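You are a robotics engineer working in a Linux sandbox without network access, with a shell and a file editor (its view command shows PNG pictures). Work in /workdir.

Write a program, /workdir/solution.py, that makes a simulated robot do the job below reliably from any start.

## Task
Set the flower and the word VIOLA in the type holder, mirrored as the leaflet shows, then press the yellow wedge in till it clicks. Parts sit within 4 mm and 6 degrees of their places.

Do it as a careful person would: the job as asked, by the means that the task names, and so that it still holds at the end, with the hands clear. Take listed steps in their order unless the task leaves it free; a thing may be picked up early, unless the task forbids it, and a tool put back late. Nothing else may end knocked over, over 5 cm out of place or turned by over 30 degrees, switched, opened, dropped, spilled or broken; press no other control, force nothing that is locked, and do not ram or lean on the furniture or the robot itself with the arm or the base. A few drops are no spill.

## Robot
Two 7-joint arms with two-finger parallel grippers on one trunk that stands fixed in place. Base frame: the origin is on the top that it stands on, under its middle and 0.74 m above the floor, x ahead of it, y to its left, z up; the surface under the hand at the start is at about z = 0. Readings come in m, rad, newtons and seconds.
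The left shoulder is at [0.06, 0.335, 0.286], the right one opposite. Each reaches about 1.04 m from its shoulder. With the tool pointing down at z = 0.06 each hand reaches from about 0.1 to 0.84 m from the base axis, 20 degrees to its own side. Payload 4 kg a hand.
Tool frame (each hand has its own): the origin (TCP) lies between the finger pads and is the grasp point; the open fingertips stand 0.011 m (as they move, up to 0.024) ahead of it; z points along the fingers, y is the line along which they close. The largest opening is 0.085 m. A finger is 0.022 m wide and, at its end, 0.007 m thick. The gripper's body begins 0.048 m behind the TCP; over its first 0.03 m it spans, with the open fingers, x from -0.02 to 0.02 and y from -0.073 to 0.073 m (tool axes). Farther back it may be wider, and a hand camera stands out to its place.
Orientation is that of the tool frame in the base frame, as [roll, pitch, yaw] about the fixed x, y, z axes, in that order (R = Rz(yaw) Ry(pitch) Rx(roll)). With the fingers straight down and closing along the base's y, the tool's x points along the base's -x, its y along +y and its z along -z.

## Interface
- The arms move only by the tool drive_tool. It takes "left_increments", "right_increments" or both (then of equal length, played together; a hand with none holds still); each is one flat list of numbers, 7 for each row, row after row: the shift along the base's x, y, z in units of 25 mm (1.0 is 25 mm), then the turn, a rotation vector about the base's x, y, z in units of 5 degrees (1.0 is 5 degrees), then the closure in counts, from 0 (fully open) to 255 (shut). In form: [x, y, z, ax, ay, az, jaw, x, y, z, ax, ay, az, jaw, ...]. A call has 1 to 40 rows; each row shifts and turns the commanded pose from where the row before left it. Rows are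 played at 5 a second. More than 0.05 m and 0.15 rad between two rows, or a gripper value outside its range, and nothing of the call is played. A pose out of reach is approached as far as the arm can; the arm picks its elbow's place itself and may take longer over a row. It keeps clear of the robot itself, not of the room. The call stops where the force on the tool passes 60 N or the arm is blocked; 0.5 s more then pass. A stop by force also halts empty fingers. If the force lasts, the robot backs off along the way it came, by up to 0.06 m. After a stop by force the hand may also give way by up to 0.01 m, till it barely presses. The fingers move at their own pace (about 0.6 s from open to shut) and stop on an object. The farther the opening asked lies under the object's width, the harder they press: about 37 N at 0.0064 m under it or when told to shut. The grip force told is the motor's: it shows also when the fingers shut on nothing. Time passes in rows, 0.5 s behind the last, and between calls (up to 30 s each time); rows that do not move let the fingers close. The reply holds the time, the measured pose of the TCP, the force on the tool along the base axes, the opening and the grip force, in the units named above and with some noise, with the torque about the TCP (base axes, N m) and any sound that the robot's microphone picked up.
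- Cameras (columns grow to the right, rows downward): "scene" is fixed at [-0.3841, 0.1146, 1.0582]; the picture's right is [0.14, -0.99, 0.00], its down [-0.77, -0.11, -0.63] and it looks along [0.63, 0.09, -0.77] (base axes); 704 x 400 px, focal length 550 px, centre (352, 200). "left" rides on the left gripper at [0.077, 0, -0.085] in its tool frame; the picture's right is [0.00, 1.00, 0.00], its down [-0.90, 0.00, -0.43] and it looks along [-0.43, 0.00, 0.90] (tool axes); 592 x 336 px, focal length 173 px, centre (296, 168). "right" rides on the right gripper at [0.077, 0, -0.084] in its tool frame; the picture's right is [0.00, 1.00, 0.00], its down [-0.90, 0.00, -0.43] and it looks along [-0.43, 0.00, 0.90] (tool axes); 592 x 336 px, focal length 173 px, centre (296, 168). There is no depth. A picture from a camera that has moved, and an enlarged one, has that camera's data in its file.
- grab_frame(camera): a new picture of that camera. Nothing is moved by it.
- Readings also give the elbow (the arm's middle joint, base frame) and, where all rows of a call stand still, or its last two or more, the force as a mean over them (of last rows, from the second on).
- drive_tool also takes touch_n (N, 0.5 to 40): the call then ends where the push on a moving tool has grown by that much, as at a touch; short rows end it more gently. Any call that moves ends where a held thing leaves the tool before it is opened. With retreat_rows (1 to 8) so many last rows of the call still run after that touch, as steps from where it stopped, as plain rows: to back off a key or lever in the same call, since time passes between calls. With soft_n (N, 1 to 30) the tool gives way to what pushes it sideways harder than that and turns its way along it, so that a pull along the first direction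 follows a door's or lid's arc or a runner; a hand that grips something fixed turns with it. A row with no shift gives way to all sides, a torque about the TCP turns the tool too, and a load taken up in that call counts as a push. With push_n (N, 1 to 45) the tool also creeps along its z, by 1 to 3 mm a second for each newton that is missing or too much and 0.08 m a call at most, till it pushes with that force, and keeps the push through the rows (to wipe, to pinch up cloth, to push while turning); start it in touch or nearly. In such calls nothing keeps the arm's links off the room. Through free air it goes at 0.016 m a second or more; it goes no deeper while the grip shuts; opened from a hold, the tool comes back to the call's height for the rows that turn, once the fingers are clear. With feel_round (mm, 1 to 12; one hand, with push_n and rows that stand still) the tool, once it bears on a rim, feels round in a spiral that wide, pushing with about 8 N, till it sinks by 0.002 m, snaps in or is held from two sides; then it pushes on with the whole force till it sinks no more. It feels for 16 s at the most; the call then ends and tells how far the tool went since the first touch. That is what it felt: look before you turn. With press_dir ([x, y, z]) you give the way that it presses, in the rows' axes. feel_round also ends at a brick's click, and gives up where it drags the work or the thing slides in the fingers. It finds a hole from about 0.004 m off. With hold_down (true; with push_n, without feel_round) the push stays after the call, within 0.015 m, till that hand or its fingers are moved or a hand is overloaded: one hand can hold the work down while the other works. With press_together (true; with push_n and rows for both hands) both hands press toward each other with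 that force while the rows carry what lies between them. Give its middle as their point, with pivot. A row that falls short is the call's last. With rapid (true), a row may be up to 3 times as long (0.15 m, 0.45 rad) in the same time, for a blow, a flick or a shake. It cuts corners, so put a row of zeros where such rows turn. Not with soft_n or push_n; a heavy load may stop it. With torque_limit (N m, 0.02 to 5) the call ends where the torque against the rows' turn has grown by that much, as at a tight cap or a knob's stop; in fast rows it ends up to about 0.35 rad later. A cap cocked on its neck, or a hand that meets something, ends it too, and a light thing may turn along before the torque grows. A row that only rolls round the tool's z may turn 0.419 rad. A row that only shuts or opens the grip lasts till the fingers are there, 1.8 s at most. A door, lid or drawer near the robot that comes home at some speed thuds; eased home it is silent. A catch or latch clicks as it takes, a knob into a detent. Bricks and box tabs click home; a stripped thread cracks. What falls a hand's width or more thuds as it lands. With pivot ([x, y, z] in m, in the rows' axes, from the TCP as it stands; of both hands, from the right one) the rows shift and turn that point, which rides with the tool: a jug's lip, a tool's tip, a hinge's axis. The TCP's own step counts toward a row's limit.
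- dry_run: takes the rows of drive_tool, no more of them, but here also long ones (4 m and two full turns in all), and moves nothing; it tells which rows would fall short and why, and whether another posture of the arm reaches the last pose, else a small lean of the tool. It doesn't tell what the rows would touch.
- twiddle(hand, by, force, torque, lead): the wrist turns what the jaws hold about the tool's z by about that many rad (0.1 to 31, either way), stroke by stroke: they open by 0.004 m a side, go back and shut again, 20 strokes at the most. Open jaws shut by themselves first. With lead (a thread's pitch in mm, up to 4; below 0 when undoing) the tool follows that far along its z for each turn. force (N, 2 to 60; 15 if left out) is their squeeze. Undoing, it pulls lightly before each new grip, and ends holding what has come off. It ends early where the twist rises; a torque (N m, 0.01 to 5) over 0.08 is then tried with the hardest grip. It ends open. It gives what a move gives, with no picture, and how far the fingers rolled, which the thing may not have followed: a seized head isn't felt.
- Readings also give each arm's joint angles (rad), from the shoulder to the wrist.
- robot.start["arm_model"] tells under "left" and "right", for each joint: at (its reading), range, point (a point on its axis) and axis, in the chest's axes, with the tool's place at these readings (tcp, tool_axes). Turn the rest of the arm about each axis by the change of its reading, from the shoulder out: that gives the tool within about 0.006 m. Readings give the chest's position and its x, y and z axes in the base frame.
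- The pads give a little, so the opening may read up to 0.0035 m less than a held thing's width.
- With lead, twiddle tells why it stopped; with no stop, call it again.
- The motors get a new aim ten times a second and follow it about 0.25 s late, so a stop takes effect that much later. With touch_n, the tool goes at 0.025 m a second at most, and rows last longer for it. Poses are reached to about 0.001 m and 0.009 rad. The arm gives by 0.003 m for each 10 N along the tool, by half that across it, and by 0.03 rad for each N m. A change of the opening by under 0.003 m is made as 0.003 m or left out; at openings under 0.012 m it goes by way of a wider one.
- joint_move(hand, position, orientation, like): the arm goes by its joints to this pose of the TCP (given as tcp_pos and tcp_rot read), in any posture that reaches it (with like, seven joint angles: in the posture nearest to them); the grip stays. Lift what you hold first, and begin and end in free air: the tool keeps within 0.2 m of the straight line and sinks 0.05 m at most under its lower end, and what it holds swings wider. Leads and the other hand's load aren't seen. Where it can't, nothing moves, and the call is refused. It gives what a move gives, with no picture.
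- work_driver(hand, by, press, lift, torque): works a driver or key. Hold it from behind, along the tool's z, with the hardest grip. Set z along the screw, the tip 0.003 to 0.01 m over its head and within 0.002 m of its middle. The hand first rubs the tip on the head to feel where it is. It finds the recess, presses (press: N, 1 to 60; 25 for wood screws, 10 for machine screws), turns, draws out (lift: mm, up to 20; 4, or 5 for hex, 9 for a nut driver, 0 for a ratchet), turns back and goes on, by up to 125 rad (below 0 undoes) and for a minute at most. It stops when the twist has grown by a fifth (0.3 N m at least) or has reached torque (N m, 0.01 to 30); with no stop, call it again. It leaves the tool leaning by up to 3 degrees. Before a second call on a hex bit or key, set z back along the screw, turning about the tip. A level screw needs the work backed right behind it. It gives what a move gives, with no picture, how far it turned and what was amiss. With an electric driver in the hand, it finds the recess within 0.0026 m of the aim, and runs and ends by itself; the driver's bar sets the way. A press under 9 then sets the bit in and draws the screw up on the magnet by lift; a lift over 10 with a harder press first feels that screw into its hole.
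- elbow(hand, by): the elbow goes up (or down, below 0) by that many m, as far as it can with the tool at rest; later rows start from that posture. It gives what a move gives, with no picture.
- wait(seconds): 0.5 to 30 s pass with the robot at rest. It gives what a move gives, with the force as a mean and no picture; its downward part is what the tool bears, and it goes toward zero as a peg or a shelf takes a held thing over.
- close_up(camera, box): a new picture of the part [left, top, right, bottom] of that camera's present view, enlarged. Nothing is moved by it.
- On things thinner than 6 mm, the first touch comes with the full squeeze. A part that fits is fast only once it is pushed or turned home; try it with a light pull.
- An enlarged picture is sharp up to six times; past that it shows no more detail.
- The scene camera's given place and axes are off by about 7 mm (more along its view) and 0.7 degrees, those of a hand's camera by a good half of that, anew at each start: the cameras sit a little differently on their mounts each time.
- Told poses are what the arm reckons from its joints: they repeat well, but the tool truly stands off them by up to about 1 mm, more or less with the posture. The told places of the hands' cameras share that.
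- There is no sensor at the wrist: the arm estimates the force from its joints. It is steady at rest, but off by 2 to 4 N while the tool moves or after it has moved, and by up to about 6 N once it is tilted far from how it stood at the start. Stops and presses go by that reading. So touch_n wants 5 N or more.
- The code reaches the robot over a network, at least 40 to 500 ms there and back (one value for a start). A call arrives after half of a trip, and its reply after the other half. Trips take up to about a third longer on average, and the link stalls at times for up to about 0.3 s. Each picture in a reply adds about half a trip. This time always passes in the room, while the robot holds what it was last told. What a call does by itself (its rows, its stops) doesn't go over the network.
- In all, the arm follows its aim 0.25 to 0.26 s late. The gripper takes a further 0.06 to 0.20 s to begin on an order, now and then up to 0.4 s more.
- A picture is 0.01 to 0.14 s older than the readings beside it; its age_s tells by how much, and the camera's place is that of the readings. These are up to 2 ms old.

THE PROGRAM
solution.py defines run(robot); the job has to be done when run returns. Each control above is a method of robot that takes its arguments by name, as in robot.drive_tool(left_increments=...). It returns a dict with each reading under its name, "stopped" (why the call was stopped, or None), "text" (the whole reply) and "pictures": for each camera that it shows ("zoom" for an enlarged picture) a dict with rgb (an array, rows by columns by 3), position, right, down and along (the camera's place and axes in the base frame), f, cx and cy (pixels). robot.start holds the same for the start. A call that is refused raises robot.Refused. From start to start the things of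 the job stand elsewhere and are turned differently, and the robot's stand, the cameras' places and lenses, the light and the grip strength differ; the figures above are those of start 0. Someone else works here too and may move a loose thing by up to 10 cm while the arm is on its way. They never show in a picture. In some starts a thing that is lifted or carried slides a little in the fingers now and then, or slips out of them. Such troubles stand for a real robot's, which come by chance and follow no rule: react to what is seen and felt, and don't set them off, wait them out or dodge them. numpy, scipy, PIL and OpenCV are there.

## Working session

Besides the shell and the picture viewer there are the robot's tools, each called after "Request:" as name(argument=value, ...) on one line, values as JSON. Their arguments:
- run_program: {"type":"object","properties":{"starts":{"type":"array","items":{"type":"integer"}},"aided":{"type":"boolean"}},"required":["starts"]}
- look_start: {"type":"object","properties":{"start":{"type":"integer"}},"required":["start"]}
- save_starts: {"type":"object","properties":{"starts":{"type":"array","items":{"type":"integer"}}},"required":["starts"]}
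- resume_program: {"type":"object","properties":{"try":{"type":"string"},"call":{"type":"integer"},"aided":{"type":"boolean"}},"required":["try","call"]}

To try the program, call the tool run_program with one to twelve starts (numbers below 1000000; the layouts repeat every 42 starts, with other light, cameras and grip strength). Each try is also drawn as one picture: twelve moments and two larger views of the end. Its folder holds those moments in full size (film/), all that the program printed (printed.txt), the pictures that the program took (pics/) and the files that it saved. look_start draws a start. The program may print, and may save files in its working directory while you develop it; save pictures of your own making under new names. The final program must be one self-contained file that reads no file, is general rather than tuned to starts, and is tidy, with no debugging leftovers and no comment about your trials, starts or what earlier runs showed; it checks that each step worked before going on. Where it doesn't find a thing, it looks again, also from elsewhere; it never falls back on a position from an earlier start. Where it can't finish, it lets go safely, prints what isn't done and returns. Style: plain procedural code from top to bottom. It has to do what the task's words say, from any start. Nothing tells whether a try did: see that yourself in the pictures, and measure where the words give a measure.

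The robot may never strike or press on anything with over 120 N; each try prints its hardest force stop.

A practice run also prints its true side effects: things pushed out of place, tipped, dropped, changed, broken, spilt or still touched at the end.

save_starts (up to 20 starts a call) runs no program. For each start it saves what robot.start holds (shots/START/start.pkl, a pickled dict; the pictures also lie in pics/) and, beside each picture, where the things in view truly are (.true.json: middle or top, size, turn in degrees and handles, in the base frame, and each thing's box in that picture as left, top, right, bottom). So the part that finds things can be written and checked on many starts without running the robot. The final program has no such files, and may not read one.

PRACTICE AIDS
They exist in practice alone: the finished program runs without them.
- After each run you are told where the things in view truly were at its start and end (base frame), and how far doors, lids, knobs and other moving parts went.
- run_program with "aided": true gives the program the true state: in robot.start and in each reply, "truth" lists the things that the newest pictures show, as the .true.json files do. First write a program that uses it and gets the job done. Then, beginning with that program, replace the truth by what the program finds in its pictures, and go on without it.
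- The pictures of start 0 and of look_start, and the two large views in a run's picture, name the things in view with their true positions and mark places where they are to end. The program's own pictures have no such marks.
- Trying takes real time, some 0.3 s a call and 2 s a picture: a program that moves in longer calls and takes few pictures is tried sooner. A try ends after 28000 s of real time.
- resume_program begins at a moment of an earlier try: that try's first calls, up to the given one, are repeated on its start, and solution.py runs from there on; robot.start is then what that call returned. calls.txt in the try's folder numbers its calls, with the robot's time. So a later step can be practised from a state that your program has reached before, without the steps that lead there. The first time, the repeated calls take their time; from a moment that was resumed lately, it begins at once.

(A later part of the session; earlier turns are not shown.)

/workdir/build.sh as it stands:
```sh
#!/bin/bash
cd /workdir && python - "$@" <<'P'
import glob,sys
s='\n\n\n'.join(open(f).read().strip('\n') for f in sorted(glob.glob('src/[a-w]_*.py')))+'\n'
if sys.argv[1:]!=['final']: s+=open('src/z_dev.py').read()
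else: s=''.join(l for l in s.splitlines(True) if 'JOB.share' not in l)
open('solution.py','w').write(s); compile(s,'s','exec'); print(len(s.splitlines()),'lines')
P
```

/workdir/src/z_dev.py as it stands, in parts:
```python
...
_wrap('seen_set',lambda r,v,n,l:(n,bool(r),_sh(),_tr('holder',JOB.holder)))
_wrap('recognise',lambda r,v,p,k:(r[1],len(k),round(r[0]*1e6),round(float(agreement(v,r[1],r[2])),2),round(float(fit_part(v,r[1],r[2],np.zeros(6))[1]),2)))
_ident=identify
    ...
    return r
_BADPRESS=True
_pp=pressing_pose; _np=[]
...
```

Request:
run_program(starts=[2029,135,137,138,139,140,141,142], aided=true)

```text
start 2029: the program ran to its end; ended at 507 s after 320 calls; force stops 0; side effects: none; picture: runs/054_start2029/film.png
truly, at the start (base frame, m): type holder middle [0.188, 0.08, 0.014], turned -90.0 degrees; flower block middle [0.257, 0.054, 0.013], turned 15.0 degrees; letter v block middle [0.336, 0.23, 0.013], turned 173.0 degrees; letter i block middle [0.108, 0.014, 0.013], turned 176.0 degrees; letter o block middle [0.219, 0.246, 0.013], turned 80.0 degrees; letter l block middle [0.369, -0.05, 0.013], turned 4.0 degrees; letter a block middle [0.263, -0.106, 0.013], turned 10.0 degrees; yellow wedge middle [0.208, 0.359, 0.008], turned 0.0 degrees; leaflet middle [0.544, -0.004, 0.133], turned -104.0 degrees; letter f block middle [0.178, -0.13, 0.013], turned -96.0 degrees; letter t block middle [0.178, 0.29, 0.013], turned -86.0 degrees
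truly, at the end (base frame, m): type holder middle [0.188, 0.08, 0.014], turned -90.0 degrees; flower block middle [0.188, 0.024, 0.029], turned -90.0 degrees; letter v block middle [0.188, 0.045, 0.029], turned -90.0 degrees; letter i block middle [0.188, 0.062, 0.029], turned 90.0 degrees; letter o block middle [0.188, 0.079, 0.029], turned 90.0 degrees; letter l block middle [0.188, 0.1, 0.029], turned -90.0 degrees; letter a block middle [0.188, 0.119, 0.029], turned -90.0 degrees; yellow wedge middle [0.188, 0.139, 0.031], turned 90.0 degrees
The line is set and the wedge has clicked.

start 135: the program ran to its end; ended at 322 s after 220 calls; force stops 0; side effects: none; picture: runs/054_start135/film.png
truly, at the start (base frame, m): type holder middle [0.184, -0.004, 0.014], turned -78.0 degrees; flower block middle [0.385, 0.264, 0.013], turned 57.0 degrees; letter v block middle [0.022, 0.091, 0.013], turned 117.0 degrees; letter i block middle [0.268, -0.159, 0.013], turned -36.0 degrees; letter o block middle [0.082, -0.043, 0.013], turned -65.0 degrees; letter l block middle [0.317, -0.173, 0.013], turned -84.0 degrees; letter a block middle [0.012, -0.121, 0.013], turned 179.0 degrees; yellow wedge middle [0.045, 0.177, 0.008], turned 152.0 degrees; leaflet middle [0.547, -0.023, 0.133], turned -92.0 degrees; letter t block middle [0.178, 0.24, 0.013], turned -86.0 degrees; letter f block middle [0.178, -0.18, 0.013], turned -96.0 degrees
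truly, at the end (base frame, m): type holder middle [0.184, -0.004, 0.014], turned -78.0 degrees; flower block middle [0.196, -0.059, 0.029], turned -78.0 degrees; letter v block middle [0.192, -0.038, 0.029], turned -78.0 degrees; letter i block middle [0.188, -0.022, 0.029], turned -78.0 degrees; letter o block middle [0.184, -0.005, 0.029], turned -78.0 degrees; letter l block middle [0.18, 0.014, 0.029], turned -78.0 degrees; letter a block middle [0.177, 0.034, 0.029], turned -78.0 degrees; yellow wedge middle [0.173, 0.054, 0.031], turned 102.0 degrees
The line is set and the wedge has clicked.

start 137: the program ran to its end; ended at 653 s after 402 calls; force stops 0; side effects: none; picture: runs/054_start137/film.png
truly, at the start (base frame, m): type holder middle [0.188, 0.18, 0.014], turned -90.0 degrees; flower block middle [0.27, 0.185, 0.013], turned 126.0 degrees; letter v block middle [0.161, 0.443, 0.013], turned -169.0 degrees; letter i block middle [0.319, 0.217, 0.013], turned -116.0 degrees; letter o block middle [0.327, 0.15, 0.013], turned 158.0 degrees; letter l block middle [0.286, -0.025, 0.013], turned 77.0 degrees; letter a block middle [0.109, 0.025, 0.013], turned -159.0 degrees; yellow wedge middle [0.088, 0.147, 0.008], turned -152.0 degrees; leaflet middle [0.519, 0.062, 0.133], turned -79.0 degrees; letter f block middle [0.178, -0.03, 0.013], turned -96.0 degrees; letter t block middle [0.178, 0.39, 0.013], turned -86.0 degrees
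truly, at the end (base frame, m): type holder middle [0.188, 0.18, 0.014], turned -90.0 degrees; flower block middle [0.188, 0.124, 0.029], turned -90.0 degrees; letter v block middle [0.188, 0.145, 0.029], turned -90.0 degrees; letter i block middle [0.188, 0.162, 0.029], turned -90.0 degrees; letter o block middle [0.188, 0.179, 0.029], turned 90.0 degrees; letter l block middle [0.188, 0.199, 0.029], turned -90.0 degrees; letter a block middle [0.188, 0.218, 0.029], turned -90.0 degrees; yellow wedge middle [0.188, 0.239, 0.031], turned 90.0 degrees
The V slipped out of the fingers and is sought again.
The V slipped out of the fingers and is sought again.
The wedge slipped out of the fingers and is sought again.
The wedge slipped out of the fingers and is sought again.
The line is set and the wedge has clicked.

start 138: the program ran to its end; ended at 356 s after 225 calls; force stops 0; side effects: none; picture: runs/054_start138/film.png
truly, at the start (base frame, m): type holder middle [0.207, 0.153, 0.014], turned -94.0 degrees; flower block middle [0.131, 0.147, 0.013], turned 30.0 degrees; letter v block middle [0.211, -0.007, 0.013], turned -1.0 degrees; letter i block middle [0.037, 0.148, 0.013], turned -95.0 degrees; letter o block middle [0.271, -0.028, 0.013], turned -164.0 degrees; letter l block middle [0.064, 0.227, 0.013], turned 90.0 degrees; letter a block middle [0.118, -0.038, 0.013], turned 25.0 degrees; yellow wedge middle [0.311, 0.094, 0.008], turned -106.0 degrees; leaflet middle [0.536, 0.114, 0.133], turned -73.0 degrees; letter f block middle [0.178, -0.08, 0.013], turned -96.0 degrees
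truly, at the end (base frame, m): type holder middle [0.207, 0.153, 0.014], turned -94.0 degrees; flower block middle [0.202, 0.097, 0.029], turned -94.0 degrees; letter v block middle [0.204, 0.118, 0.029], turned -94.0 degrees; letter i block middle [0.205, 0.135, 0.029], turned -94.0 degrees; letter o block middle [0.206, 0.152, 0.029], turned -94.0 degrees; letter l block middle [0.208, 0.173, 0.029], turned -94.0 degrees; letter a block middle [0.21, 0.193, 0.029], turned -94.0 degrees; yellow wedge middle [0.211, 0.212, 0.031], turned -94.0 degrees
The line is set and the wedge has clicked.

start 139: the program ran to its end; ended at 390 s after 240 calls; force stops 0; side effects: none; picture: runs/054_start139/film.png
truly, at the start (base frame, m): type holder middle [0.188, 0.08, 0.014], turned -90.0 degrees; flower block middle [0.257, 0.054, 0.013], turned 15.0 degrees; letter v block middle [0.336, 0.23, 0.013], turned 173.0 degrees; letter i block middle [0.108, 0.014, 0.013], turned 176.0 degrees; letter o block middle [0.219, 0.246, 0.013], turned 80.0 degrees; letter l block middle [0.369, -0.05, 0.013], turned 4.0 degrees; letter a block middle [0.263, -0.106, 0.013], turned 10.0 degrees; yellow wedge middle [0.208, 0.359, 0.008], turned 0.0 degrees; leaflet middle [0.544, -0.004, 0.133], turned -104.0 degrees; letter t block middle [0.178, 0.29, 0.013], turned -86.0 degrees; letter f block middle [0.178, -0.13, 0.013], turned -96.0 degrees
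truly, at the end (base frame, m): type holder middle [0.188, 0.08, 0.014], turned -90.0 degrees; flower block middle [0.188, 0.024, 0.029], turned -90.0 degrees; letter v block middle [0.188, 0.045, 0.029], turned -90.0 degrees; letter i block middle [0.188, 0.062, 0.029], turned 90.0 degrees; letter o block middle [0.188, 0.079, 0.029], turned 90.0 degrees; letter l block middle [0.188, 0.099, 0.029], turned -90.0 degrees; letter a block middle [0.188, 0.119, 0.029], turned -90.0 degrees; yellow wedge middle [0.188, 0.139, 0.031], turned -89.0 degrees
The line is set and the wedge has clicked.

start 140: the program ran to its end; ended at 416 s after 254 calls; force stops 0; side effects: none; picture: runs/054_start140/film.png
truly, at the start (base frame, m): type holder middle [0.323, 0.131, 0.014], turned 135.0 degrees; flower block middle [0.386, 0.292, 0.013], turned 26.0 degrees; letter v block middle [0.46, 0.157, 0.013], turned -28.0 degrees; letter i block middle [0.292, 0.265, 0.013], turned -72.0 degrees; letter o block middle [0.311, 0.323, 0.013], turned 112.0 degrees; letter l block middle [0.366, 0.204, 0.013], turned -150.0 degrees; letter a block middle [0.216, 0.086, 0.013], turned 9.0 degrees; yellow wedge middle [0.159, 0.326, 0.008], turned -96.0 degrees; letter t block middle [0.437, 0.398, 0.013], turned -131.0 degrees; leaflet middle [0.622, 0.022, 0.133], turned -135.0 degrees; letter f block middle [0.14, 0.1, 0.013], turned -141.0 degrees
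truly, at the end (base frame, m): type holder middle [0.323, 0.131, 0.014], turned 135.0 degrees; flower block middle [0.283, 0.171, 0.029], turned 135.0 degrees; letter v block middle [0.299, 0.156, 0.029], turned 135.0 degrees; letter i block middle [0.31, 0.144, 0.029], turned -45.0 degrees; letter o block middle [0.322, 0.132, 0.029], turned 135.0 degrees; letter l block middle [0.336, 0.117, 0.029], turned 135.0 degrees; letter a block middle [0.35, 0.104, 0.029], turned 135.0 degrees; yellow wedge middle [0.365, 0.09, 0.031], turned 135.0 degrees
The line is set and the wedge has clicked.

start 141: the program ran to its end; ended at 342 s after 219 calls; force stops 0; side effects: none; picture: runs/054_start141/film.png
truly, at the start (base frame, m): type holder middle [0.235, 0.151, 0.014], turned -100.0 degrees; flower block middle [0.231, 0.312, 0.013], turned -90.0 degrees; letter v block middle [0.373, 0.227, 0.013], turned 104.0 degrees; letter i block middle [0.413, 0.133, 0.013], turned -35.0 degrees; letter o block middle [0.32, 0.161, 0.013], turned -76.0 degrees; letter l block middle [0.125, 0.114, 0.013], turned -45.0 degrees; letter a block middle [0.403, 0.268, 0.013], turned -88.0 degrees; yellow wedge middle [0.343, 0.021, 0.008], turned 21.0 degrees; leaflet middle [0.581, 0.139, 0.133], turned -95.0 degrees; letter f block middle [0.228, -0.03, 0.013], turned -96.0 degrees; letter t block middle [0.228, 0.39, 0.013], turned -86.0 degrees
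truly, at the end (base frame, m): type holder middle [0.235, 0.151, 0.014], turned -100.0 degrees; flower block middle [0.226, 0.095, 0.029], turned -100.0 degrees; letter v block middle [0.229, 0.116, 0.029], turned -100.0 degrees; letter i block middle [0.232, 0.133, 0.029], turned -100.0 degrees; letter o block middle [0.235, 0.15, 0.029], turned -100.0 degrees; letter l block middle [0.239, 0.169, 0.029], turned -100.0 degrees; letter a block middle [0.242, 0.189, 0.029], turned -99.0 degrees; yellow wedge middle [0.245, 0.209, 0.031], turned -100.0 degrees
The line is set and the wedge has clicked.

start 142: the program ran to its end; ended at 452 s after 243 calls; force stops 0; side effects: none; picture: runs/054_start142/film.png
truly, at the start (base frame, m): type holder middle [0.265, -0.193, 0.014], turned -172.0 degrees; flower block middle [0.133, 0.113, 0.013], turned 0.0 degrees; letter v block middle [0.366, 0.15, 0.013], turned -119.0 degrees; letter i block middle [0.296, -0.347, 0.013], turned -100.0 degrees; letter o block middle [0.066, -0.204, 0.013], turned -66.0 degrees; letter l block middle [0.194, 0.032, 0.013], turned -116.0 degrees; letter a block middle [0.241, -0.052, 0.013], turned 115.0 degrees; yellow wedge middle [0.303, 0.023, 0.008], turned -71.0 degrees; leaflet middle [0.506, -0.103, 0.133], turned -93.0 degrees; letter f block middle [0.178, -0.28, 0.013], turned -96.0 degrees
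truly, at the end (base frame, m): type holder middle [0.265, -0.193, 0.014], turned -172.0 degrees; flower block middle [0.209, -0.201, 0.029], turned -172.0 degrees; letter v block middle [0.23, -0.198, 0.029], turned -172.0 degrees; letter i block middle [0.246, -0.196, 0.029], turned -172.0 degrees; letter o block middle [0.264, -0.193, 0.029], turned 8.0 degrees; letter l block middle [0.284, -0.19, 0.029], turned -172.0 degrees; letter a block middle [0.303, -0.187, 0.029], turned -172.0 degrees; yellow wedge middle [0.323, -0.185, 0.031], turned -173.0 degrees
The line is set and the wedge has clicked.
```

```bash
cd /workdir && for d in runs/054_*; do echo $d; sed -n '/> press_wedge/,/> let_go/p' $d/out.txt | grep -E "pressing|snap|seen_set \('wedge|next_move|review|take" | cut -c1-130; done
```

```text
runs/054_start135
 291.5 > pressing 0 0 (173.3 53.0 69.5|180.0 0.0 101.5) [('yellow wedge', [0.173, 0.054, 0.032], 0)]
 301.7 seen_set ('wedge', True, [1.0, 0.02, 0.0], 'TE(1.4 0.7|-0.6) z14.0') 
 301.7 > pressing 7 0 (174.7 49.9 69.5|180.0 0.0 101.5) [('yellow wedge', [0.172, 0.054, 0.032], 0)]
 304.7    TEXT drive_tool ['heard: snap']
 317.4 seen_set ('wedge', True, [1.0, 0.0, 0.0], 'TE(1.4 -0.4|-0.5) z14.0') 
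runs/054_start137
 615.7 > pressing 0 0 (188.7 235.9 69.5|-180.0 0.0 -90.0) [('yellow wedge', [0.188, 0.239, 0.032], 0)]
 625.5 seen_set ('wedge', True, [1.0, 0.01, 0.0], 'TE(0.7 -1.4|-0.0) z14.0') 
 625.5 > pressing -7 0 (188.8 232.8 69.5|180.0 0.0 -90.0) [('yellow wedge', [0.188, 0.239, 0.032], 0)]
 628.8    TEXT drive_tool ['heard: snap']
 647.9 seen_set ('wedge', True, [1.0, 0.0, 0.0], 'TE(5.1 -0.1|-0.0) z14.0') 
runs/054_start138
 324.2 > pressing 0 0 (211.2 211.1 69.5|180.0 0.0 86.1) [('yellow wedge', [0.211, 0.212, 0.032], 0)]
 335.0 seen_set ('wedge', True, [1.0, 0.01, 0.0], 'TE(-0.4 0.7|-0.5) z14.0') 
 335.0 > pressing 7 0 (210.9 207.8 69.5|180.0 0.0 86.1) [('yellow wedge', [0.211, 0.212, 0.032], 0)]
 338.2    TEXT drive_tool ['heard: snap']
 351.6 seen_set ('wedge', True, [1.0, 0.0, 0.0], 'TE(0.4 1.3|-0.2) z14.0') 
runs/054_start139
 355.6 > pressing 7 0 (187.7 137.5 69.5|180.0 0.0 90.6) [('yellow wedge', [0.188, 0.137, 0.032], 0)]
 367.1 seen_set ('wedge', True, [1.0, 0.02, 0.0], 'TE(0.3 0.4|0.2) z14.0') 
 367.1 > pressing 7 0 (188.1 134.7 69.5|180.0 0.0 90.6) [('yellow wedge', [0.188, 0.139, 0.032], 0)]
 370.9    TEXT drive_tool ['heard: snap']
 384.4 seen_set ('wedge', True, [1.0, 0.0, 0.0], 'TE(0.0 1.6|0.4) z14.0') 
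runs/054_start140
 385.1 > pressing 0 0 (364.5 88.8 69.5|180.0 0.0 -44.7) [('yellow wedge', [0.365, 0.089, 0.032], 0)]
 396.0 seen_set ('wedge', True, [1.0, 0.01, 0.0], 'TE(1.1 -2.3|0.3) z14.0') 
 396.0 > pressing 7 0 (362.6 90.5 69.5|180.0 0.0 -44.7) [('yellow wedge', [0.365, 0.089, 0.032], 0)]
 399.4    TEXT drive_tool ['heard: snap']
 411.2 seen_set ('wedge', True, [1.0, 0.01, 0.0], 'TE(4.6 0.2|0.2) z14.0') 
runs/054_start141
 309.9 > pressing 0 0 (244.2 208.3 69.5|180.0 0.0 80.2) [('yellow wedge', [0.245, 0.209, 0.032], 0)]
 320.8 seen_set ('wedge', True, [1.0, 0.01, 0.0], 'TE(1.0 0.7|0.6) z14.0') 
 320.8 > pressing 7 0 (244.9 205.2 69.5|-180.0 0.0 80.2) [('yellow wedge', [0.245, 0.209, 0.032], 0)]
 324.1    TEXT drive_tool ['heard: snap']
 337.8 seen_set ('wedge', True, [1.0, 0.0, 0.0], 'TE(2.5 0.9|0.4) z14.0') 
runs/054_start142
 412.8 > pressing -3 0 (322.0 -186.1 69.5|180.0 0.0 7.8) [('yellow wedge', [0.321, -0.186, 0.032], 0)]
 426.2 seen_set ('wedge', True, [1.0, 0.04, 0.0], 'TE(0.5 -0.5|-0.1) z14.0') 
 426.2 > pressing 7 0 (319.3 -186.0 69.5|180.0 0.0 7.8) [('yellow wedge', [0.324, -0.185, 0.032], 0)]
 431.6    TEXT drive_tool ['heard: snap']
 445.7 seen_set ('wedge', True, [1.0, 0.02, 0.0], 'TE(0.6 1.1|-0.5) z14.0') 
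runs/054_start2029
 340.2 > pressing 7 0 (188.5 137.8 69.5|180.0 0.0 90.3) [('yellow wedge', [0.188, 0.139, 0.032], 0)]
 350.5 seen_set ('wedge', False, [1.0, 0.23, 0.0], 'TE(0.9 1.0|0.2) z14.0') 
 350.5 > review ()
 357.0 next_move ('wedge', 'right', 'BLIND', 45, 0, 0, '(188.8 142.5 40.0|-0.0 -0.0 -89.9)', '(188.8 142.5 40.0|-0.0 -0.0 -89.9)',
 368.3 recognise dbgerr TypeError('<lambda>() takes 4 positional arguments but 5 were given')
 368.3 recognise dbgerr TypeError('<lambda>() takes 4 positional arguments but 5 were given')
 368.3 recognise dbgerr TypeError('<lambda>() takes 4 positional arguments but 5 were given')
 368.3 recognise dbgerr TypeError('<lambda>() takes 4 positional arguments but 5 were given')
 368.3 recognise dbgerr TypeError('<lambda>() takes 4 positional arguments but 5 were given')
 368.3 recognise dbgerr TypeError('<lambda>() takes 4 positional arguments but 5 were given')
 368.3 take ('wedge', False) cpu 4.2
 368.3 next_move ('wedge', 'right', 'BLIND', 45, 0, 0, '(187.8 147.2 29.0|-0.0 -0.0 -89.8)', '(187.8 147.2 29.0|-0.0 -0.0 -89.8)',
 368.3 recognise dbgerr TypeError('<lambda>() takes 4 positional arguments but 5 were given')
 368.3 recognise dbgerr TypeError('<lambda>() takes 4 positional arguments but 5 were given')
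 368.3 recognise dbgerr TypeError('<lambda>() takes 4 positional arguments but 5 were given')
 368.3 recognise dbgerr TypeError('<lambda>() takes 4 positional arguments but 5 were given')
 368.3 recognise dbgerr TypeError('<lambda>() takes 4 positional arguments but 5 were given')
 368.3 recognise dbgerr TypeError('<lambda>() takes 4 positional arguments but 5 were given')
 368.3 take ('wedge', False) cpu 4.6
 368.3 next_move ('wedge', 'right', 'BLIND', 45, 0, 0, '(188.1 149.7 40.0|-0.0 -0.0 -89.8)', '(188.1 149.7 40.0|-0.0 -0.0 -89.8)',
 368.3 recognise dbgerr TypeError('<lambda>() takes 4 positional arguments but 5 were given')
 368.3 recognise dbgerr TypeError('<lambda>() takes 4 positional arguments but 5 were given')
 368.3 recognise dbgerr TypeError('<lambda>() takes 4 positional arguments but 5 were given')
 368.3 recognise dbgerr TypeError('<lambda>() takes 4 positional arguments but 5 were given')
 368.3 recognise dbgerr TypeError('<lambda>() takes 4 positional arguments but 5 were given')
 368.3 recognise dbgerr TypeError('<lambda>() takes 4 positional arguments but 5 were given')
 394.2 take ('wedge', True) cpu 4.8
 403.7 > review ()
 409.8 next_move ('wedge', 'left', 'STAGE', 28, -40, 50, '(352.4 152.2 7.8|-118.9 -90.0 0.0)', '(350.0 150.0 14.8|0.0 0.0 60.0)', 
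 433.4 take ('wedge', np.True_) 
 452.6 next_move ('wedge', 'right', 'sets', 28, 0, 0, '(350.0 150.0 14.8|0.0 0.0 -120.0)', '(191.8 137.2 31.0|0.0 -0.0 -89.8)', 1.
 475.6 take ('wedge', np.True_) 
 486.2 seen_set ('wedge', True, [1.0, 0.01, 0.0], 'TE(0.9 0.4|0.3) z14.0') 
 486.2 > pressing 0 0 (188.6 137.7 69.5|180.0 0.0 90.3) [('yellow wedge', [0.188, 0.139, 0.032], 0)]
 489.0    TEXT drive_tool ['heard: snap']
 501.9 seen_set ('wedge', True, [1.0, 0.0, 0.0], 'TE(3.9 -1.4|0.2) z14.0') 
```

```bash
cd /workdir && sed -i 's/^_BADPRESS=True/_BADPRESS=False/; s/lambda r,v,p,k:/lambda r,v,p,k,*a:/' src/z_dev.py && ./build.sh final && awk 'length>120' solution.py | wc -l; grep -niE 'truth|dbg|pickle|open\(' solution.py; cp solution.py /tmp/solution_final_v4.py; rm -rf /tmp/src_bak8; cp -r src /tmp/src_bak8; sed -n '/^def seen_set/,/^def let_go/p' solution.py
```

```text
1514 lines
0
def seen_set(view, name, least):
    """Whether a picture shows a part in its slot.

    The holder's place along the channel is first taken from the block before it, or from the first block itself.
    """
    along = offset_of(view, LINE[max(LINE.index(name) - 1, 0)], least)[0]
    if np.isfinite(along):
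        JOB.holder = shifted(JOB.holder, along * JOB.holder[:3, 0])
    if name == 'wedge':
        slot = JOB.holder @ slot_of(name)
        top = apply(slot, grid((-5, 0, 5), (-11, 0, 11), [15]).reshape(-1, 3) * MM)
        return sample(materials(view) == YELLOW, project(view, top)).mean() > 0.85 and spill(view, slot) < 0.1
    return np.abs(offset_of(view, name, least)).max() < 3.3 * MM


def inspect():
    """Look at the line from above; gives those of the parts set so far that are not seen in their slots."""
    wrong = list(JOB.set)
    for view in lookouts():
        close = look_at(view.hand, JOB.holder[:3, 3], 0.3)
        if refit_holder(close):
            wrong = [name for name in wrong if not seen_set(close, name, 0.4)]
        if not wrong:
            break
    return wrong


def review():
    """After a mishap at the holder, find it anew and take back the last blocks that are no longer in place."""
    if not any(find_holder(view) for view in lookouts()):
        raise Trouble('the type holder is not to be seen')
    wrong = inspect()
    while JOB.set and JOB.set[-1] in wrong:
        JOB.set.pop()
    JOB.doubt = False


def pressing_pose(hand, point):
    """The pose in which the shut fingers touch a point; upright if there is room, since a corner can tip the wedge."""
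    now = JOB.aims[hand][:3, :3]
    upright = Rotation.align_vectors([-UP], [now[:, 2]])[0].as_matrix() @ now
    for rotation in (upright, now):
        lowest = TIP * rotation[:, 2] - PAD * np.clip(10 * rotation[2, 0], -1, 1) * rotation[:, 0]
        low = pose_of(rotation, point - lowest)
        high = settle(hand, joints_of(hand)[None], above(low))[0]
        down, there = settle(hand, high, low)
        way = np.vstack([high, down])
        free = clearance(hand, way, gap_of(hand), -1, JOB.parked[other_hand(hand)]).min() > 0
        if there[0] and free and joint_room(hand, way).min() > 0.06 and in_reach(hand, low):
            break
    return low


def press_wedge(hand):
    """Press on the wedge with the shut fingers, harder each time, for as long as it is seen to stand in its slot.

    Tells whether it clicked. The spots pressed lie towards the line, which keeps the wedge from tipping.
    """
    gap = gap_of(hand)
    for force, along in ((20, 1), (26, 4), (32, 2), (40, 5)):
        spot = apply(JOB.holder @ slot_of('wedge'), np.array([along * MM, 0, HALF['wedge'][2]]))[0]
        low = pressing_pose(hand, spot)
        set_jaws(hand, 0)
        drive(hand, shifted(low, 0.01 * UP))
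        drive(hand, shifted(low, -0.025 * UP), 2 * MM, touch_n=force)
        retreat(hand, low)
        set_jaws(hand, gap)
        if JOB.clicked:
            return True
        if not (check_holder(hand, spot) and seen_set(look_at(hand, spot, 0.16), 'wedge', 0.65)):
            JOB.doubt = True
            return False
    raise Trouble('the wedge did not click')


def next_move(name):
    """A planned move for a part that lies flat on the table, else a rescue; or None."""
    if on_holder(JOB.places[name][:3, 3]):
        return plan_rescue(name)
    if JOB.misses > 1:
        return plan_rescue(name) or plan(name)
    return plan(name) or plan_rescue(name)


def set_line():
    """Move part after part, each as often as needed, till all are seen in their slots and the wedge has clicked."""
    hand, relooks = None, 4
    for _ in range(60):
        if JOB.doubt:
            review()
        name = LINE[len(JOB.set)]
        search(name, hand)
        move = next_move(name)
        if move is None:
            if not relooks:
                raise Trouble(f'the {name} cannot be reached')
            hand, relooks, JOB.barred = None, relooks - 1, []
            del JOB.places[name]
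            continue
        hand = move.hand
        if take(name, move):
            if move.grip.blind:
                JOB.doubt = True
            elif not move.sets:
                set_down(move)
            elif seat(move) and seen_set(look_at(hand, move.goal[:3, 3], 0.16), name, 0.65):
                if name != 'wedge' or press_wedge(hand):
                    JOB.set.append(name)
        if holding():
            put_aside()
        if len(JOB.set) == len(LINE):
            return
        if holding() or JOB.reading['t'] > PATIENCE:
            break
        if JOB.held:
            print(f'The {name} slipped out of the fingers and is sought again.')
        JOB.held = None
    raise Trouble(f'the {name} could not be set')


def let_go():
```

Request:
run_program(starts=[2040,2041,2042,2043,2044,2045,2046,2047,2048,2049,2050,2051])

```text
start 2040: the program ran to its end; ended at 323 s after 210 calls; force stops 0; side effects: none; picture: runs/055_start2040/film.png
truly, at the start (base frame, m): type holder middle [0.314, 0.283, 0.014], turned -129.0 degrees; flower block middle [0.202, 0.349, 0.013], turned 67.0 degrees; letter v block middle [0.263, 0.438, 0.013], turned 123.0 degrees; letter i block middle [0.402, 0.205, 0.013], turned 53.0 degrees; letter o block middle [0.307, 0.14, 0.013], turned 154.0 degrees; letter l block middle [0.299, 0.399, 0.013], turned -93.0 degrees; letter a block middle [0.171, 0.166, 0.013], turned 68.0 degrees; yellow wedge middle [0.351, 0.192, 0.008], turned 136.0 degrees; leaflet middle [0.602, 0.003, 0.133], turned -142.0 degrees; letter t block middle [0.437, 0.398, 0.013], turned -131.0 degrees; letter f block middle [0.14, 0.1, 0.013], turned -141.0 degrees
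truly, at the end (base frame, m): type holder middle [0.314, 0.283, 0.014], turned -129.0 degrees; flower block middle [0.279, 0.239, 0.029], turned -129.0 degrees; letter v block middle [0.292, 0.256, 0.029], turned -129.0 degrees; letter i block middle [0.303, 0.269, 0.029], turned 51.0 degrees; letter o block middle [0.314, 0.283, 0.029], turned -129.0 degrees; letter l block middle [0.327, 0.298, 0.029], turned -129.0 degrees; letter a block middle [0.339, 0.313, 0.029], turned -129.0 degrees; yellow wedge middle [0.352, 0.329, 0.031], turned 51.0 degrees
The line is set and the wedge has clicked.

start 2041: the program ran to its end; ended at 348 s after 231 calls; force stops 0; side effects: none; picture: runs/055_start2041/film.png
truly, at the start (base frame, m): type holder middle [0.179, 0.001, 0.014], turned 174.0 degrees; flower block middle [0.249, -0.215, 0.013], turned 72.0 degrees; letter v block middle [0.243, 0.121, 0.013], turned -26.0 degrees; letter i block middle [0.255, -0.086, 0.013], turned -130.0 degrees; letter o block middle [0.28, -0.147, 0.013], turned 118.0 degrees; letter l block middle [0.209, -0.116, 0.013], turned 167.0 degrees; letter a block middle [0.174, -0.216, 0.013], turned -164.0 degrees; yellow wedge middle [0.321, 0.15, 0.008], turned -34.0 degrees; leaflet middle [0.566, -0.133, 0.133], turned -81.0 degrees; letter t block middle [0.178, 0.14, 0.013], turned -86.0 degrees; letter f block middle [0.178, -0.28, 0.013], turned -96.0 degrees
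truly, at the end (base frame, m): type holder middle [0.179, 0.001, 0.014], turned 174.0 degrees; flower block middle [0.123, 0.007, 0.029], turned 174.0 degrees; letter v block middle [0.144, 0.005, 0.029], turned 174.0 degrees; letter i block middle [0.161, 0.003, 0.029], turned 174.0 degrees; letter o block middle [0.178, 0.001, 0.029], turned 174.0 degrees; letter l block middle [0.198, -0.001, 0.029], turned 174.0 degrees; letter a block middle [0.218, -0.003, 0.029], turned 173.0 degrees; yellow wedge middle [0.238, -0.005, 0.031], turned 174.0 degrees
The line is set and the wedge has clicked.

start 2042: the program ran to its end; ended at 370 s after 224 calls; force stops 0; side effects: none; picture: runs/055_start2042/film.png
truly, at the start (base frame, m): type holder middle [0.219, -0.062, 0.014], turned -94.0 degrees; flower block middle [0.312, -0.048, 0.013], turned -40.0 degrees; letter v block middle [0.225, 0.12, 0.013], turned 162.0 degrees; letter i block middle [-0.022, -0.168, 0.013], turned 111.0 degrees; letter o block middle [0.123, 0.033, 0.013], turned 110.0 degrees; letter l block middle [0.116, -0.069, 0.013], turned -156.0 degrees; letter a block middle [0.279, -0.194, 0.013], turned 3.0 degrees; yellow wedge middle [0.321, 0.075, 0.008], turned 77.0 degrees; leaflet middle [0.542, -0.075, 0.133], turned -104.0 degrees; letter t block middle [0.178, 0.14, 0.013], turned -86.0 degrees
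truly, at the end (base frame, m): type holder middle [0.219, -0.062, 0.014], turned -94.0 degrees; flower block middle [0.216, -0.118, 0.029], turned -94.0 degrees; letter v block middle [0.217, -0.097, 0.029], turned -94.0 degrees; letter i block middle [0.218, -0.08, 0.029], turned 86.0 degrees; letter o block middle [0.219, -0.063, 0.029], turned 86.0 degrees; letter l block middle [0.221, -0.043, 0.029], turned -94.0 degrees; letter a block middle [0.222, -0.023, 0.029], turned -94.0 degrees; yellow wedge middle [0.223, -0.003, 0.031], turned -92.0 degrees
The line is set and the wedge has clicked.

start 2043: the program ran to its end; ended at 353 s after 219 calls; force stops 0; side effects: none; picture: runs/055_start2043/film.png
truly, at the start (base frame, m): type holder middle [0.339, 0.273, 0.014], turned -146.0 degrees; flower block middle [0.189, 0.334, 0.013], turned -21.0 degrees; letter v block middle [0.245, 0.306, 0.013], turned 93.0 degrees; letter i block middle [0.133, -0.042, 0.013], turned -7.0 degrees; letter o block middle [0.165, 0.266, 0.013], turned -15.0 degrees; letter l block middle [0.379, 0.159, 0.013], turned 124.0 degrees; letter a block middle [0.243, 0.164, 0.013], turned -125.0 degrees; yellow wedge middle [0.123, 0.164, 0.008], turned -117.0 degrees; leaflet middle [0.49, 0.003, 0.133], turned -144.0 degrees; letter t block middle [0.437, 0.397, 0.013], turned -131.0 degrees; letter f block middle [0.14, 0.1, 0.013], turned -141.0 degrees
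truly, at the end (base frame, m): type holder middle [0.339, 0.273, 0.014], turned -146.0 degrees; flower block middle [0.293, 0.241, 0.029], turned -145.0 degrees; letter v block middle [0.31, 0.253, 0.029], turned -145.0 degrees; letter i block middle [0.324, 0.263, 0.029], turned 35.0 degrees; letter o block middle [0.339, 0.273, 0.029], turned -145.0 degrees; letter l block middle [0.355, 0.284, 0.029], turned -145.0 degrees; letter a block middle [0.371, 0.295, 0.029], turned -145.0 degrees; yellow wedge middle [0.388, 0.307, 0.031], turned -145.0 degrees
The line is set and the wedge has clicked.

start 2044: the program ran to its end; ended at 407 s after 255 calls; force stops 0; side effects: none; picture: runs/055_start2044/film.png
truly, at the start (base frame, m): type holder middle [0.203, 0.154, 0.014], turned -98.0 degrees; flower block middle [0.309, 0.194, 0.013], turned -147.0 degrees; letter v block middle [0.314, 0.139, 0.013], turned 125.0 degrees; letter i block middle [0.234, -0.075, 0.013], turned -177.0 degrees; letter o block middle [0.181, 0.438, 0.013], turned 81.0 degrees; letter l block middle [0.117, 0.157, 0.013], turned 85.0 degrees; letter a block middle [0.085, 0.029, 0.013], turned -76.0 degrees; yellow wedge middle [0.068, 0.139, 0.008], turned -84.0 degrees; leaflet middle [0.505, 0.252, 0.133], turned -92.0 degrees; letter f block middle [0.178, -0.03, 0.013], turned -96.0 degrees; letter t block middle [0.178, 0.39, 0.013], turned -86.0 degrees
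truly, at the end (base frame, m): type holder middle [0.203, 0.154, 0.014], turned -98.0 degrees; flower block middle [0.195, 0.098, 0.029], turned -98.0 degrees; letter v block middle [0.198, 0.119, 0.029], turned -98.0 degrees; letter i block middle [0.2, 0.135, 0.029], turned -98.0 degrees; letter o block middle [0.202, 0.153, 0.029], turned -98.0 degrees; letter l block middle [0.205, 0.173, 0.029], turned -98.0 degrees; letter a block middle [0.207, 0.192, 0.029], turned -98.0 degrees; yellow wedge middle [0.21, 0.212, 0.031], turned 83.0 degrees
The line is set and the wedge has clicked.

start 2045: the program ran to its end; ended at 361 s after 241 calls; force stops 0; side effects: none; picture: runs/055_start2045/film.png
truly, at the start (base frame, m): type holder middle [0.275, 0.501, 0.014], turned -24.0 degrees; flower block middle [0.28, 0.202, 0.013], turned -122.0 degrees; letter v block middle [0.248, 0.095, 0.013], turned -92.0 degrees; letter i block middle [0.161, 0.022, 0.013], turned 72.0 degrees; letter o block middle [0.176, 0.155, 0.013], turned -151.0 degrees; letter l block middle [0.423, 0.191, 0.013], turned -68.0 degrees; letter a block middle [0.09, 0.084, 0.013], turned 11.0 degrees; yellow wedge middle [0.293, 0.384, 0.008], turned -76.0 degrees; leaflet middle [0.584, 0.052, 0.133], turned -89.0 degrees; letter f block middle [0.178, -0.03, 0.013], turned -96.0 degrees; letter t block middle [0.178, 0.39, 0.013], turned -86.0 degrees
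truly, at the end (base frame, m): type holder middle [0.275, 0.501, 0.014], turned -24.0 degrees; flower block middle [0.326, 0.477, 0.029], turned -24.0 degrees; letter v block middle [0.307, 0.486, 0.029], turned -24.0 degrees; letter i block middle [0.292, 0.493, 0.029], turned 156.0 degrees; letter o block middle [0.276, 0.5, 0.029], turned 156.0 degrees; letter l block middle [0.258, 0.509, 0.029], turned -24.0 degrees; letter a block middle [0.24, 0.516, 0.029], turned -24.0 degrees; yellow wedge middle [0.221, 0.525, 0.031], turned 156.0 degrees
The line is set and the wedge has clicked.

start 2046: the program ran to its end; ended at 399 s after 232 calls; force stops 0; side effects: none; picture: runs/055_start2046/film.png
truly, at the start (base frame, m): type holder middle [0.166, -0.128, 0.014], turned -106.0 degrees; flower block middle [0.291, -0.047, 0.013], turned -17.0 degrees; letter v block middle [0.304, -0.221, 0.013], turned 116.0 degrees; letter i block middle [0.334, -0.143, 0.013], turned 92.0 degrees; letter o block middle [0.036, -0.245, 0.013], turned -169.0 degrees; letter l block middle [0.288, -0.138, 0.013], turned -124.0 degrees; letter a block middle [0.234, -0.31, 0.013], turned 15.0 degrees; yellow wedge middle [0.252, 0.066, 0.008], turned -109.0 degrees; leaflet middle [0.535, -0.095, 0.133], turned -103.0 degrees; letter t block middle [0.178, 0.04, 0.013], turned -86.0 degrees; letter f block middle [0.178, -0.38, 0.013], turned -96.0 degrees
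truly, at the end (base frame, m): type holder middle [0.166, -0.128, 0.014], turned -106.0 degrees; flower block middle [0.15, -0.182, 0.029], turned -106.0 degrees; letter v block middle [0.156, -0.161, 0.029], turned -106.0 degrees; letter i block middle [0.161, -0.146, 0.029], turned -106.0 degrees; letter o block middle [0.166, -0.129, 0.029], turned -106.0 degrees; letter l block middle [0.172, -0.11, 0.029], turned -106.0 degrees; letter a block middle [0.177, -0.091, 0.029], turned -106.0 degrees; yellow wedge middle [0.183, -0.071, 0.031], turned 74.0 degrees
The line is set and the wedge has clicked.

start 2047: the program ran to its end; ended at 346 s after 229 calls; force stops 0; side effects: none; picture: runs/055_start2047/film.png
truly, at the start (base frame, m): type holder middle [0.223, 0.022, 0.014], turned -108.0 degrees; flower block middle [0.306, 0.246, 0.013], turned -91.0 degrees; letter v block middle [0.293, 0.18, 0.013], turned -106.0 degrees; letter i block middle [0.37, 0.202, 0.013], turned 86.0 degrees; letter o block middle [0.45, 0.279, 0.013], turned 139.0 degrees; letter l block middle [0.325, -0.069, 0.013], turned 153.0 degrees; letter a block middle [0.398, 0.031, 0.013], turned -22.0 degrees; yellow wedge middle [0.309, -0.216, 0.008], turned 17.0 degrees; leaflet middle [0.583, -0.047, 0.133], turned -93.0 degrees; letter f block middle [0.228, -0.13, 0.013], turned -96.0 degrees; letter t block middle [0.228, 0.29, 0.013], turned -86.0 degrees
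truly, at the end (base frame, m): type holder middle [0.223, 0.022, 0.014], turned -108.0 degrees; flower block middle [0.205, -0.031, 0.029], turned -108.0 degrees; letter v block middle [0.212, -0.011, 0.029], turned -108.0 degrees; letter i block middle [0.217, 0.005, 0.029], turned 72.0 degrees; letter o block middle [0.222, 0.021, 0.029], turned 72.0 degrees; letter l block middle [0.229, 0.04, 0.029], turned -108.0 degrees; letter a block middle [0.234, 0.059, 0.029], turned -108.0 degrees; yellow wedge middle [0.241, 0.079, 0.031], turned 73.0 degrees
The line is set and the wedge has clicked.

start 2048: the program ran to its end; ended at 448 s after 248 calls; force stops 0; side effects: none; picture: runs/055_start2048/film.png
truly, at the start (base frame, m): type holder middle [0.284, 0.237, 0.014], turned -126.0 degrees; flower block middle [0.551, 0.39, 0.013], turned -110.0 degrees; letter v block middle [0.421, 0.185, 0.013], turned 144.0 degrees; letter i block middle [0.357, 0.106, 0.013], turned -165.0 degrees; letter o block middle [0.223, 0.099, 0.013], turned 127.0 degrees; letter l block middle [0.092, 0.162, 0.013], turned -130.0 degrees; letter a block middle [0.363, 0.169, 0.013], turned 135.0 degrees; yellow wedge middle [0.502, 0.333, 0.008], turned 91.0 degrees; leaflet middle [0.57, 0.03, 0.133], turned -122.0 degrees; letter t block middle [0.437, 0.398, 0.013], turned -131.0 degrees; letter f block middle [0.14, 0.1, 0.013], turned -141.0 degrees
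truly, at the end (base frame, m): type holder middle [0.284, 0.237, 0.014], turned -126.0 degrees; flower block middle [0.25, 0.192, 0.029], turned -126.0 degrees; letter v block middle [0.264, 0.209, 0.029], turned -126.0 degrees; letter i block middle [0.273, 0.223, 0.029], turned -126.0 degrees; letter o block middle [0.284, 0.236, 0.029], turned 54.0 degrees; letter l block middle [0.295, 0.253, 0.029], turned -126.0 degrees; letter a block middle [0.306, 0.269, 0.029], turned -125.0 degrees; yellow wedge middle [0.319, 0.285, 0.031], turned -125.0 degrees
The line is set and the wedge has clicked.

start 2049: the program ran to its end; ended at 316 s after 231 calls; force stops 0; side effects: none; picture: runs/055_start2049/film.png
truly, at the start (base frame, m): type holder middle [0.306, 0.363, 0.014], turned -37.0 degrees; flower block middle [0.256, 0.133, 0.013], turned -81.0 degrees; letter v block middle [0.423, 0.268, 0.013], turned -126.0 degrees; letter i block middle [0.255, 0.291, 0.013], turned 2.0 degrees; letter o block middle [0.412, 0.191, 0.013], turned -126.0 degrees; letter l block middle [0.134, 0.229, 0.013], turned 19.0 degrees; letter a block middle [0.345, 0.17, 0.013], turned -40.0 degrees; yellow wedge middle [0.494, 0.331, 0.008], turned -142.0 degrees; letter t block middle [0.437, 0.397, 0.013], turned -131.0 degrees; leaflet middle [0.638, 0.054, 0.133], turned -137.0 degrees; letter f block middle [0.14, 0.1, 0.013], turned -141.0 degrees
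truly, at the end (base frame, m): type holder middle [0.306, 0.363, 0.014], turned -37.0 degrees; flower block middle [0.351, 0.329, 0.029], turned -37.0 degrees; letter v block middle [0.334, 0.342, 0.029], turned -37.0 degrees; letter i block middle [0.321, 0.352, 0.029], turned -37.0 degrees; letter o block middle [0.307, 0.362, 0.029], turned -37.0 degrees; letter l block middle [0.291, 0.374, 0.029], turned -37.0 degrees; letter a block middle [0.275, 0.386, 0.029], turned -37.0 degrees; yellow wedge middle [0.258, 0.398, 0.031], turned -37.0 degrees
The V slipped out of the fingers and is sought again.
The line is set and the wedge has clicked.

start 2050: the program ran to its end; ended at 590 s after 326 calls; force stops 0; side effects: none; picture: runs/055_start2050/film.png
truly, at the start (base frame, m): type holder middle [0.295, 0.242, 0.014], turned -135.0 degrees; flower block middle [0.272, 0.435, 0.013], turned -177.0 degrees; letter v block middle [0.221, 0.298, 0.013], turned -166.0 degrees; letter i block middle [0.398, 0.227, 0.013], turned 179.0 degrees; letter o block middle [0.508, 0.375, 0.013], turned -136.0 degrees; letter l block middle [0.394, 0.168, 0.013], turned -116.0 degrees; letter a block middle [0.246, 0.352, 0.013], turned 164.0 degrees; yellow wedge middle [0.483, 0.202, 0.008], turned -160.0 degrees; letter t block middle [0.437, 0.398, 0.013], turned -131.0 degrees; leaflet middle [0.594, 0.039, 0.133], turned -144.0 degrees
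truly, at the end (base frame, m): type holder middle [0.295, 0.242, 0.014], turned -135.0 degrees; flower block middle [0.256, 0.202, 0.029], turned -135.0 degrees; letter v block middle [0.271, 0.217, 0.029], turned -135.0 degrees; letter i block middle [0.282, 0.229, 0.029], turned -135.0 degrees; letter o block middle [0.295, 0.241, 0.029], turned -135.0 degrees; letter l block middle [0.309, 0.256, 0.029], turned -135.0 degrees; letter a block middle [0.323, 0.27, 0.029], turned -134.0 degrees; yellow wedge middle [0.337, 0.284, 0.031], turned -134.0 degrees
The L slipped out of the fingers and is sought again.
The wedge slipped out of the fingers and is sought again.
The wedge slipped out of the fingers and is sought again.
The wedge slipped out of the fingers and is sought again.
The line is set and the wedge has clicked.

start 2051: the program ran to its end; ended at 374 s after 205 calls; force stops 0; side effects: none; picture: runs/055_start2051/film.png
truly, at the start (base frame, m): type holder middle [0.238, -0.12, 0.014], turned -90.0 degrees; flower block middle [0.353, -0.03, 0.013], turned 60.0 degrees; letter v block middle [0.308, 0.182, 0.013], turned -69.0 degrees; letter i block middle [0.268, -0.269, 0.013], turned 115.0 degrees; letter o block middle [0.08, -0.105, 0.013], turned 13.0 degrees; letter l block middle [0.148, -0.158, 0.013], turned -12.0 degrees; letter a block middle [0.164, -0.248, 0.013], turned -108.0 degrees; yellow wedge middle [0.37, -0.19, 0.008], turned 83.0 degrees; leaflet middle [0.597, -0.049, 0.133], turned -88.0 degrees; letter f block middle [0.228, -0.33, 0.013], turned -96.0 degrees; letter t block middle [0.228, 0.09, 0.013], turned -86.0 degrees
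truly, at the end (base frame, m): type holder middle [0.238, -0.12, 0.014], turned -90.0 degrees; flower block middle [0.238, -0.176, 0.029], turned -90.0 degrees; letter v block middle [0.238, -0.155, 0.029], turned -90.0 degrees; letter i block middle [0.238, -0.138, 0.029], turned 90.0 degrees; letter o block middle [0.238, -0.121, 0.029], turned 90.0 degrees; letter l block middle [0.238, -0.101, 0.029], turned -90.0 degrees; letter a block middle [0.238, -0.082, 0.029], turned -90.0 degrees; yellow wedge middle [0.238, -0.061, 0.031], turned -89.0 degrees
The line is set and the wedge has clicked.
```

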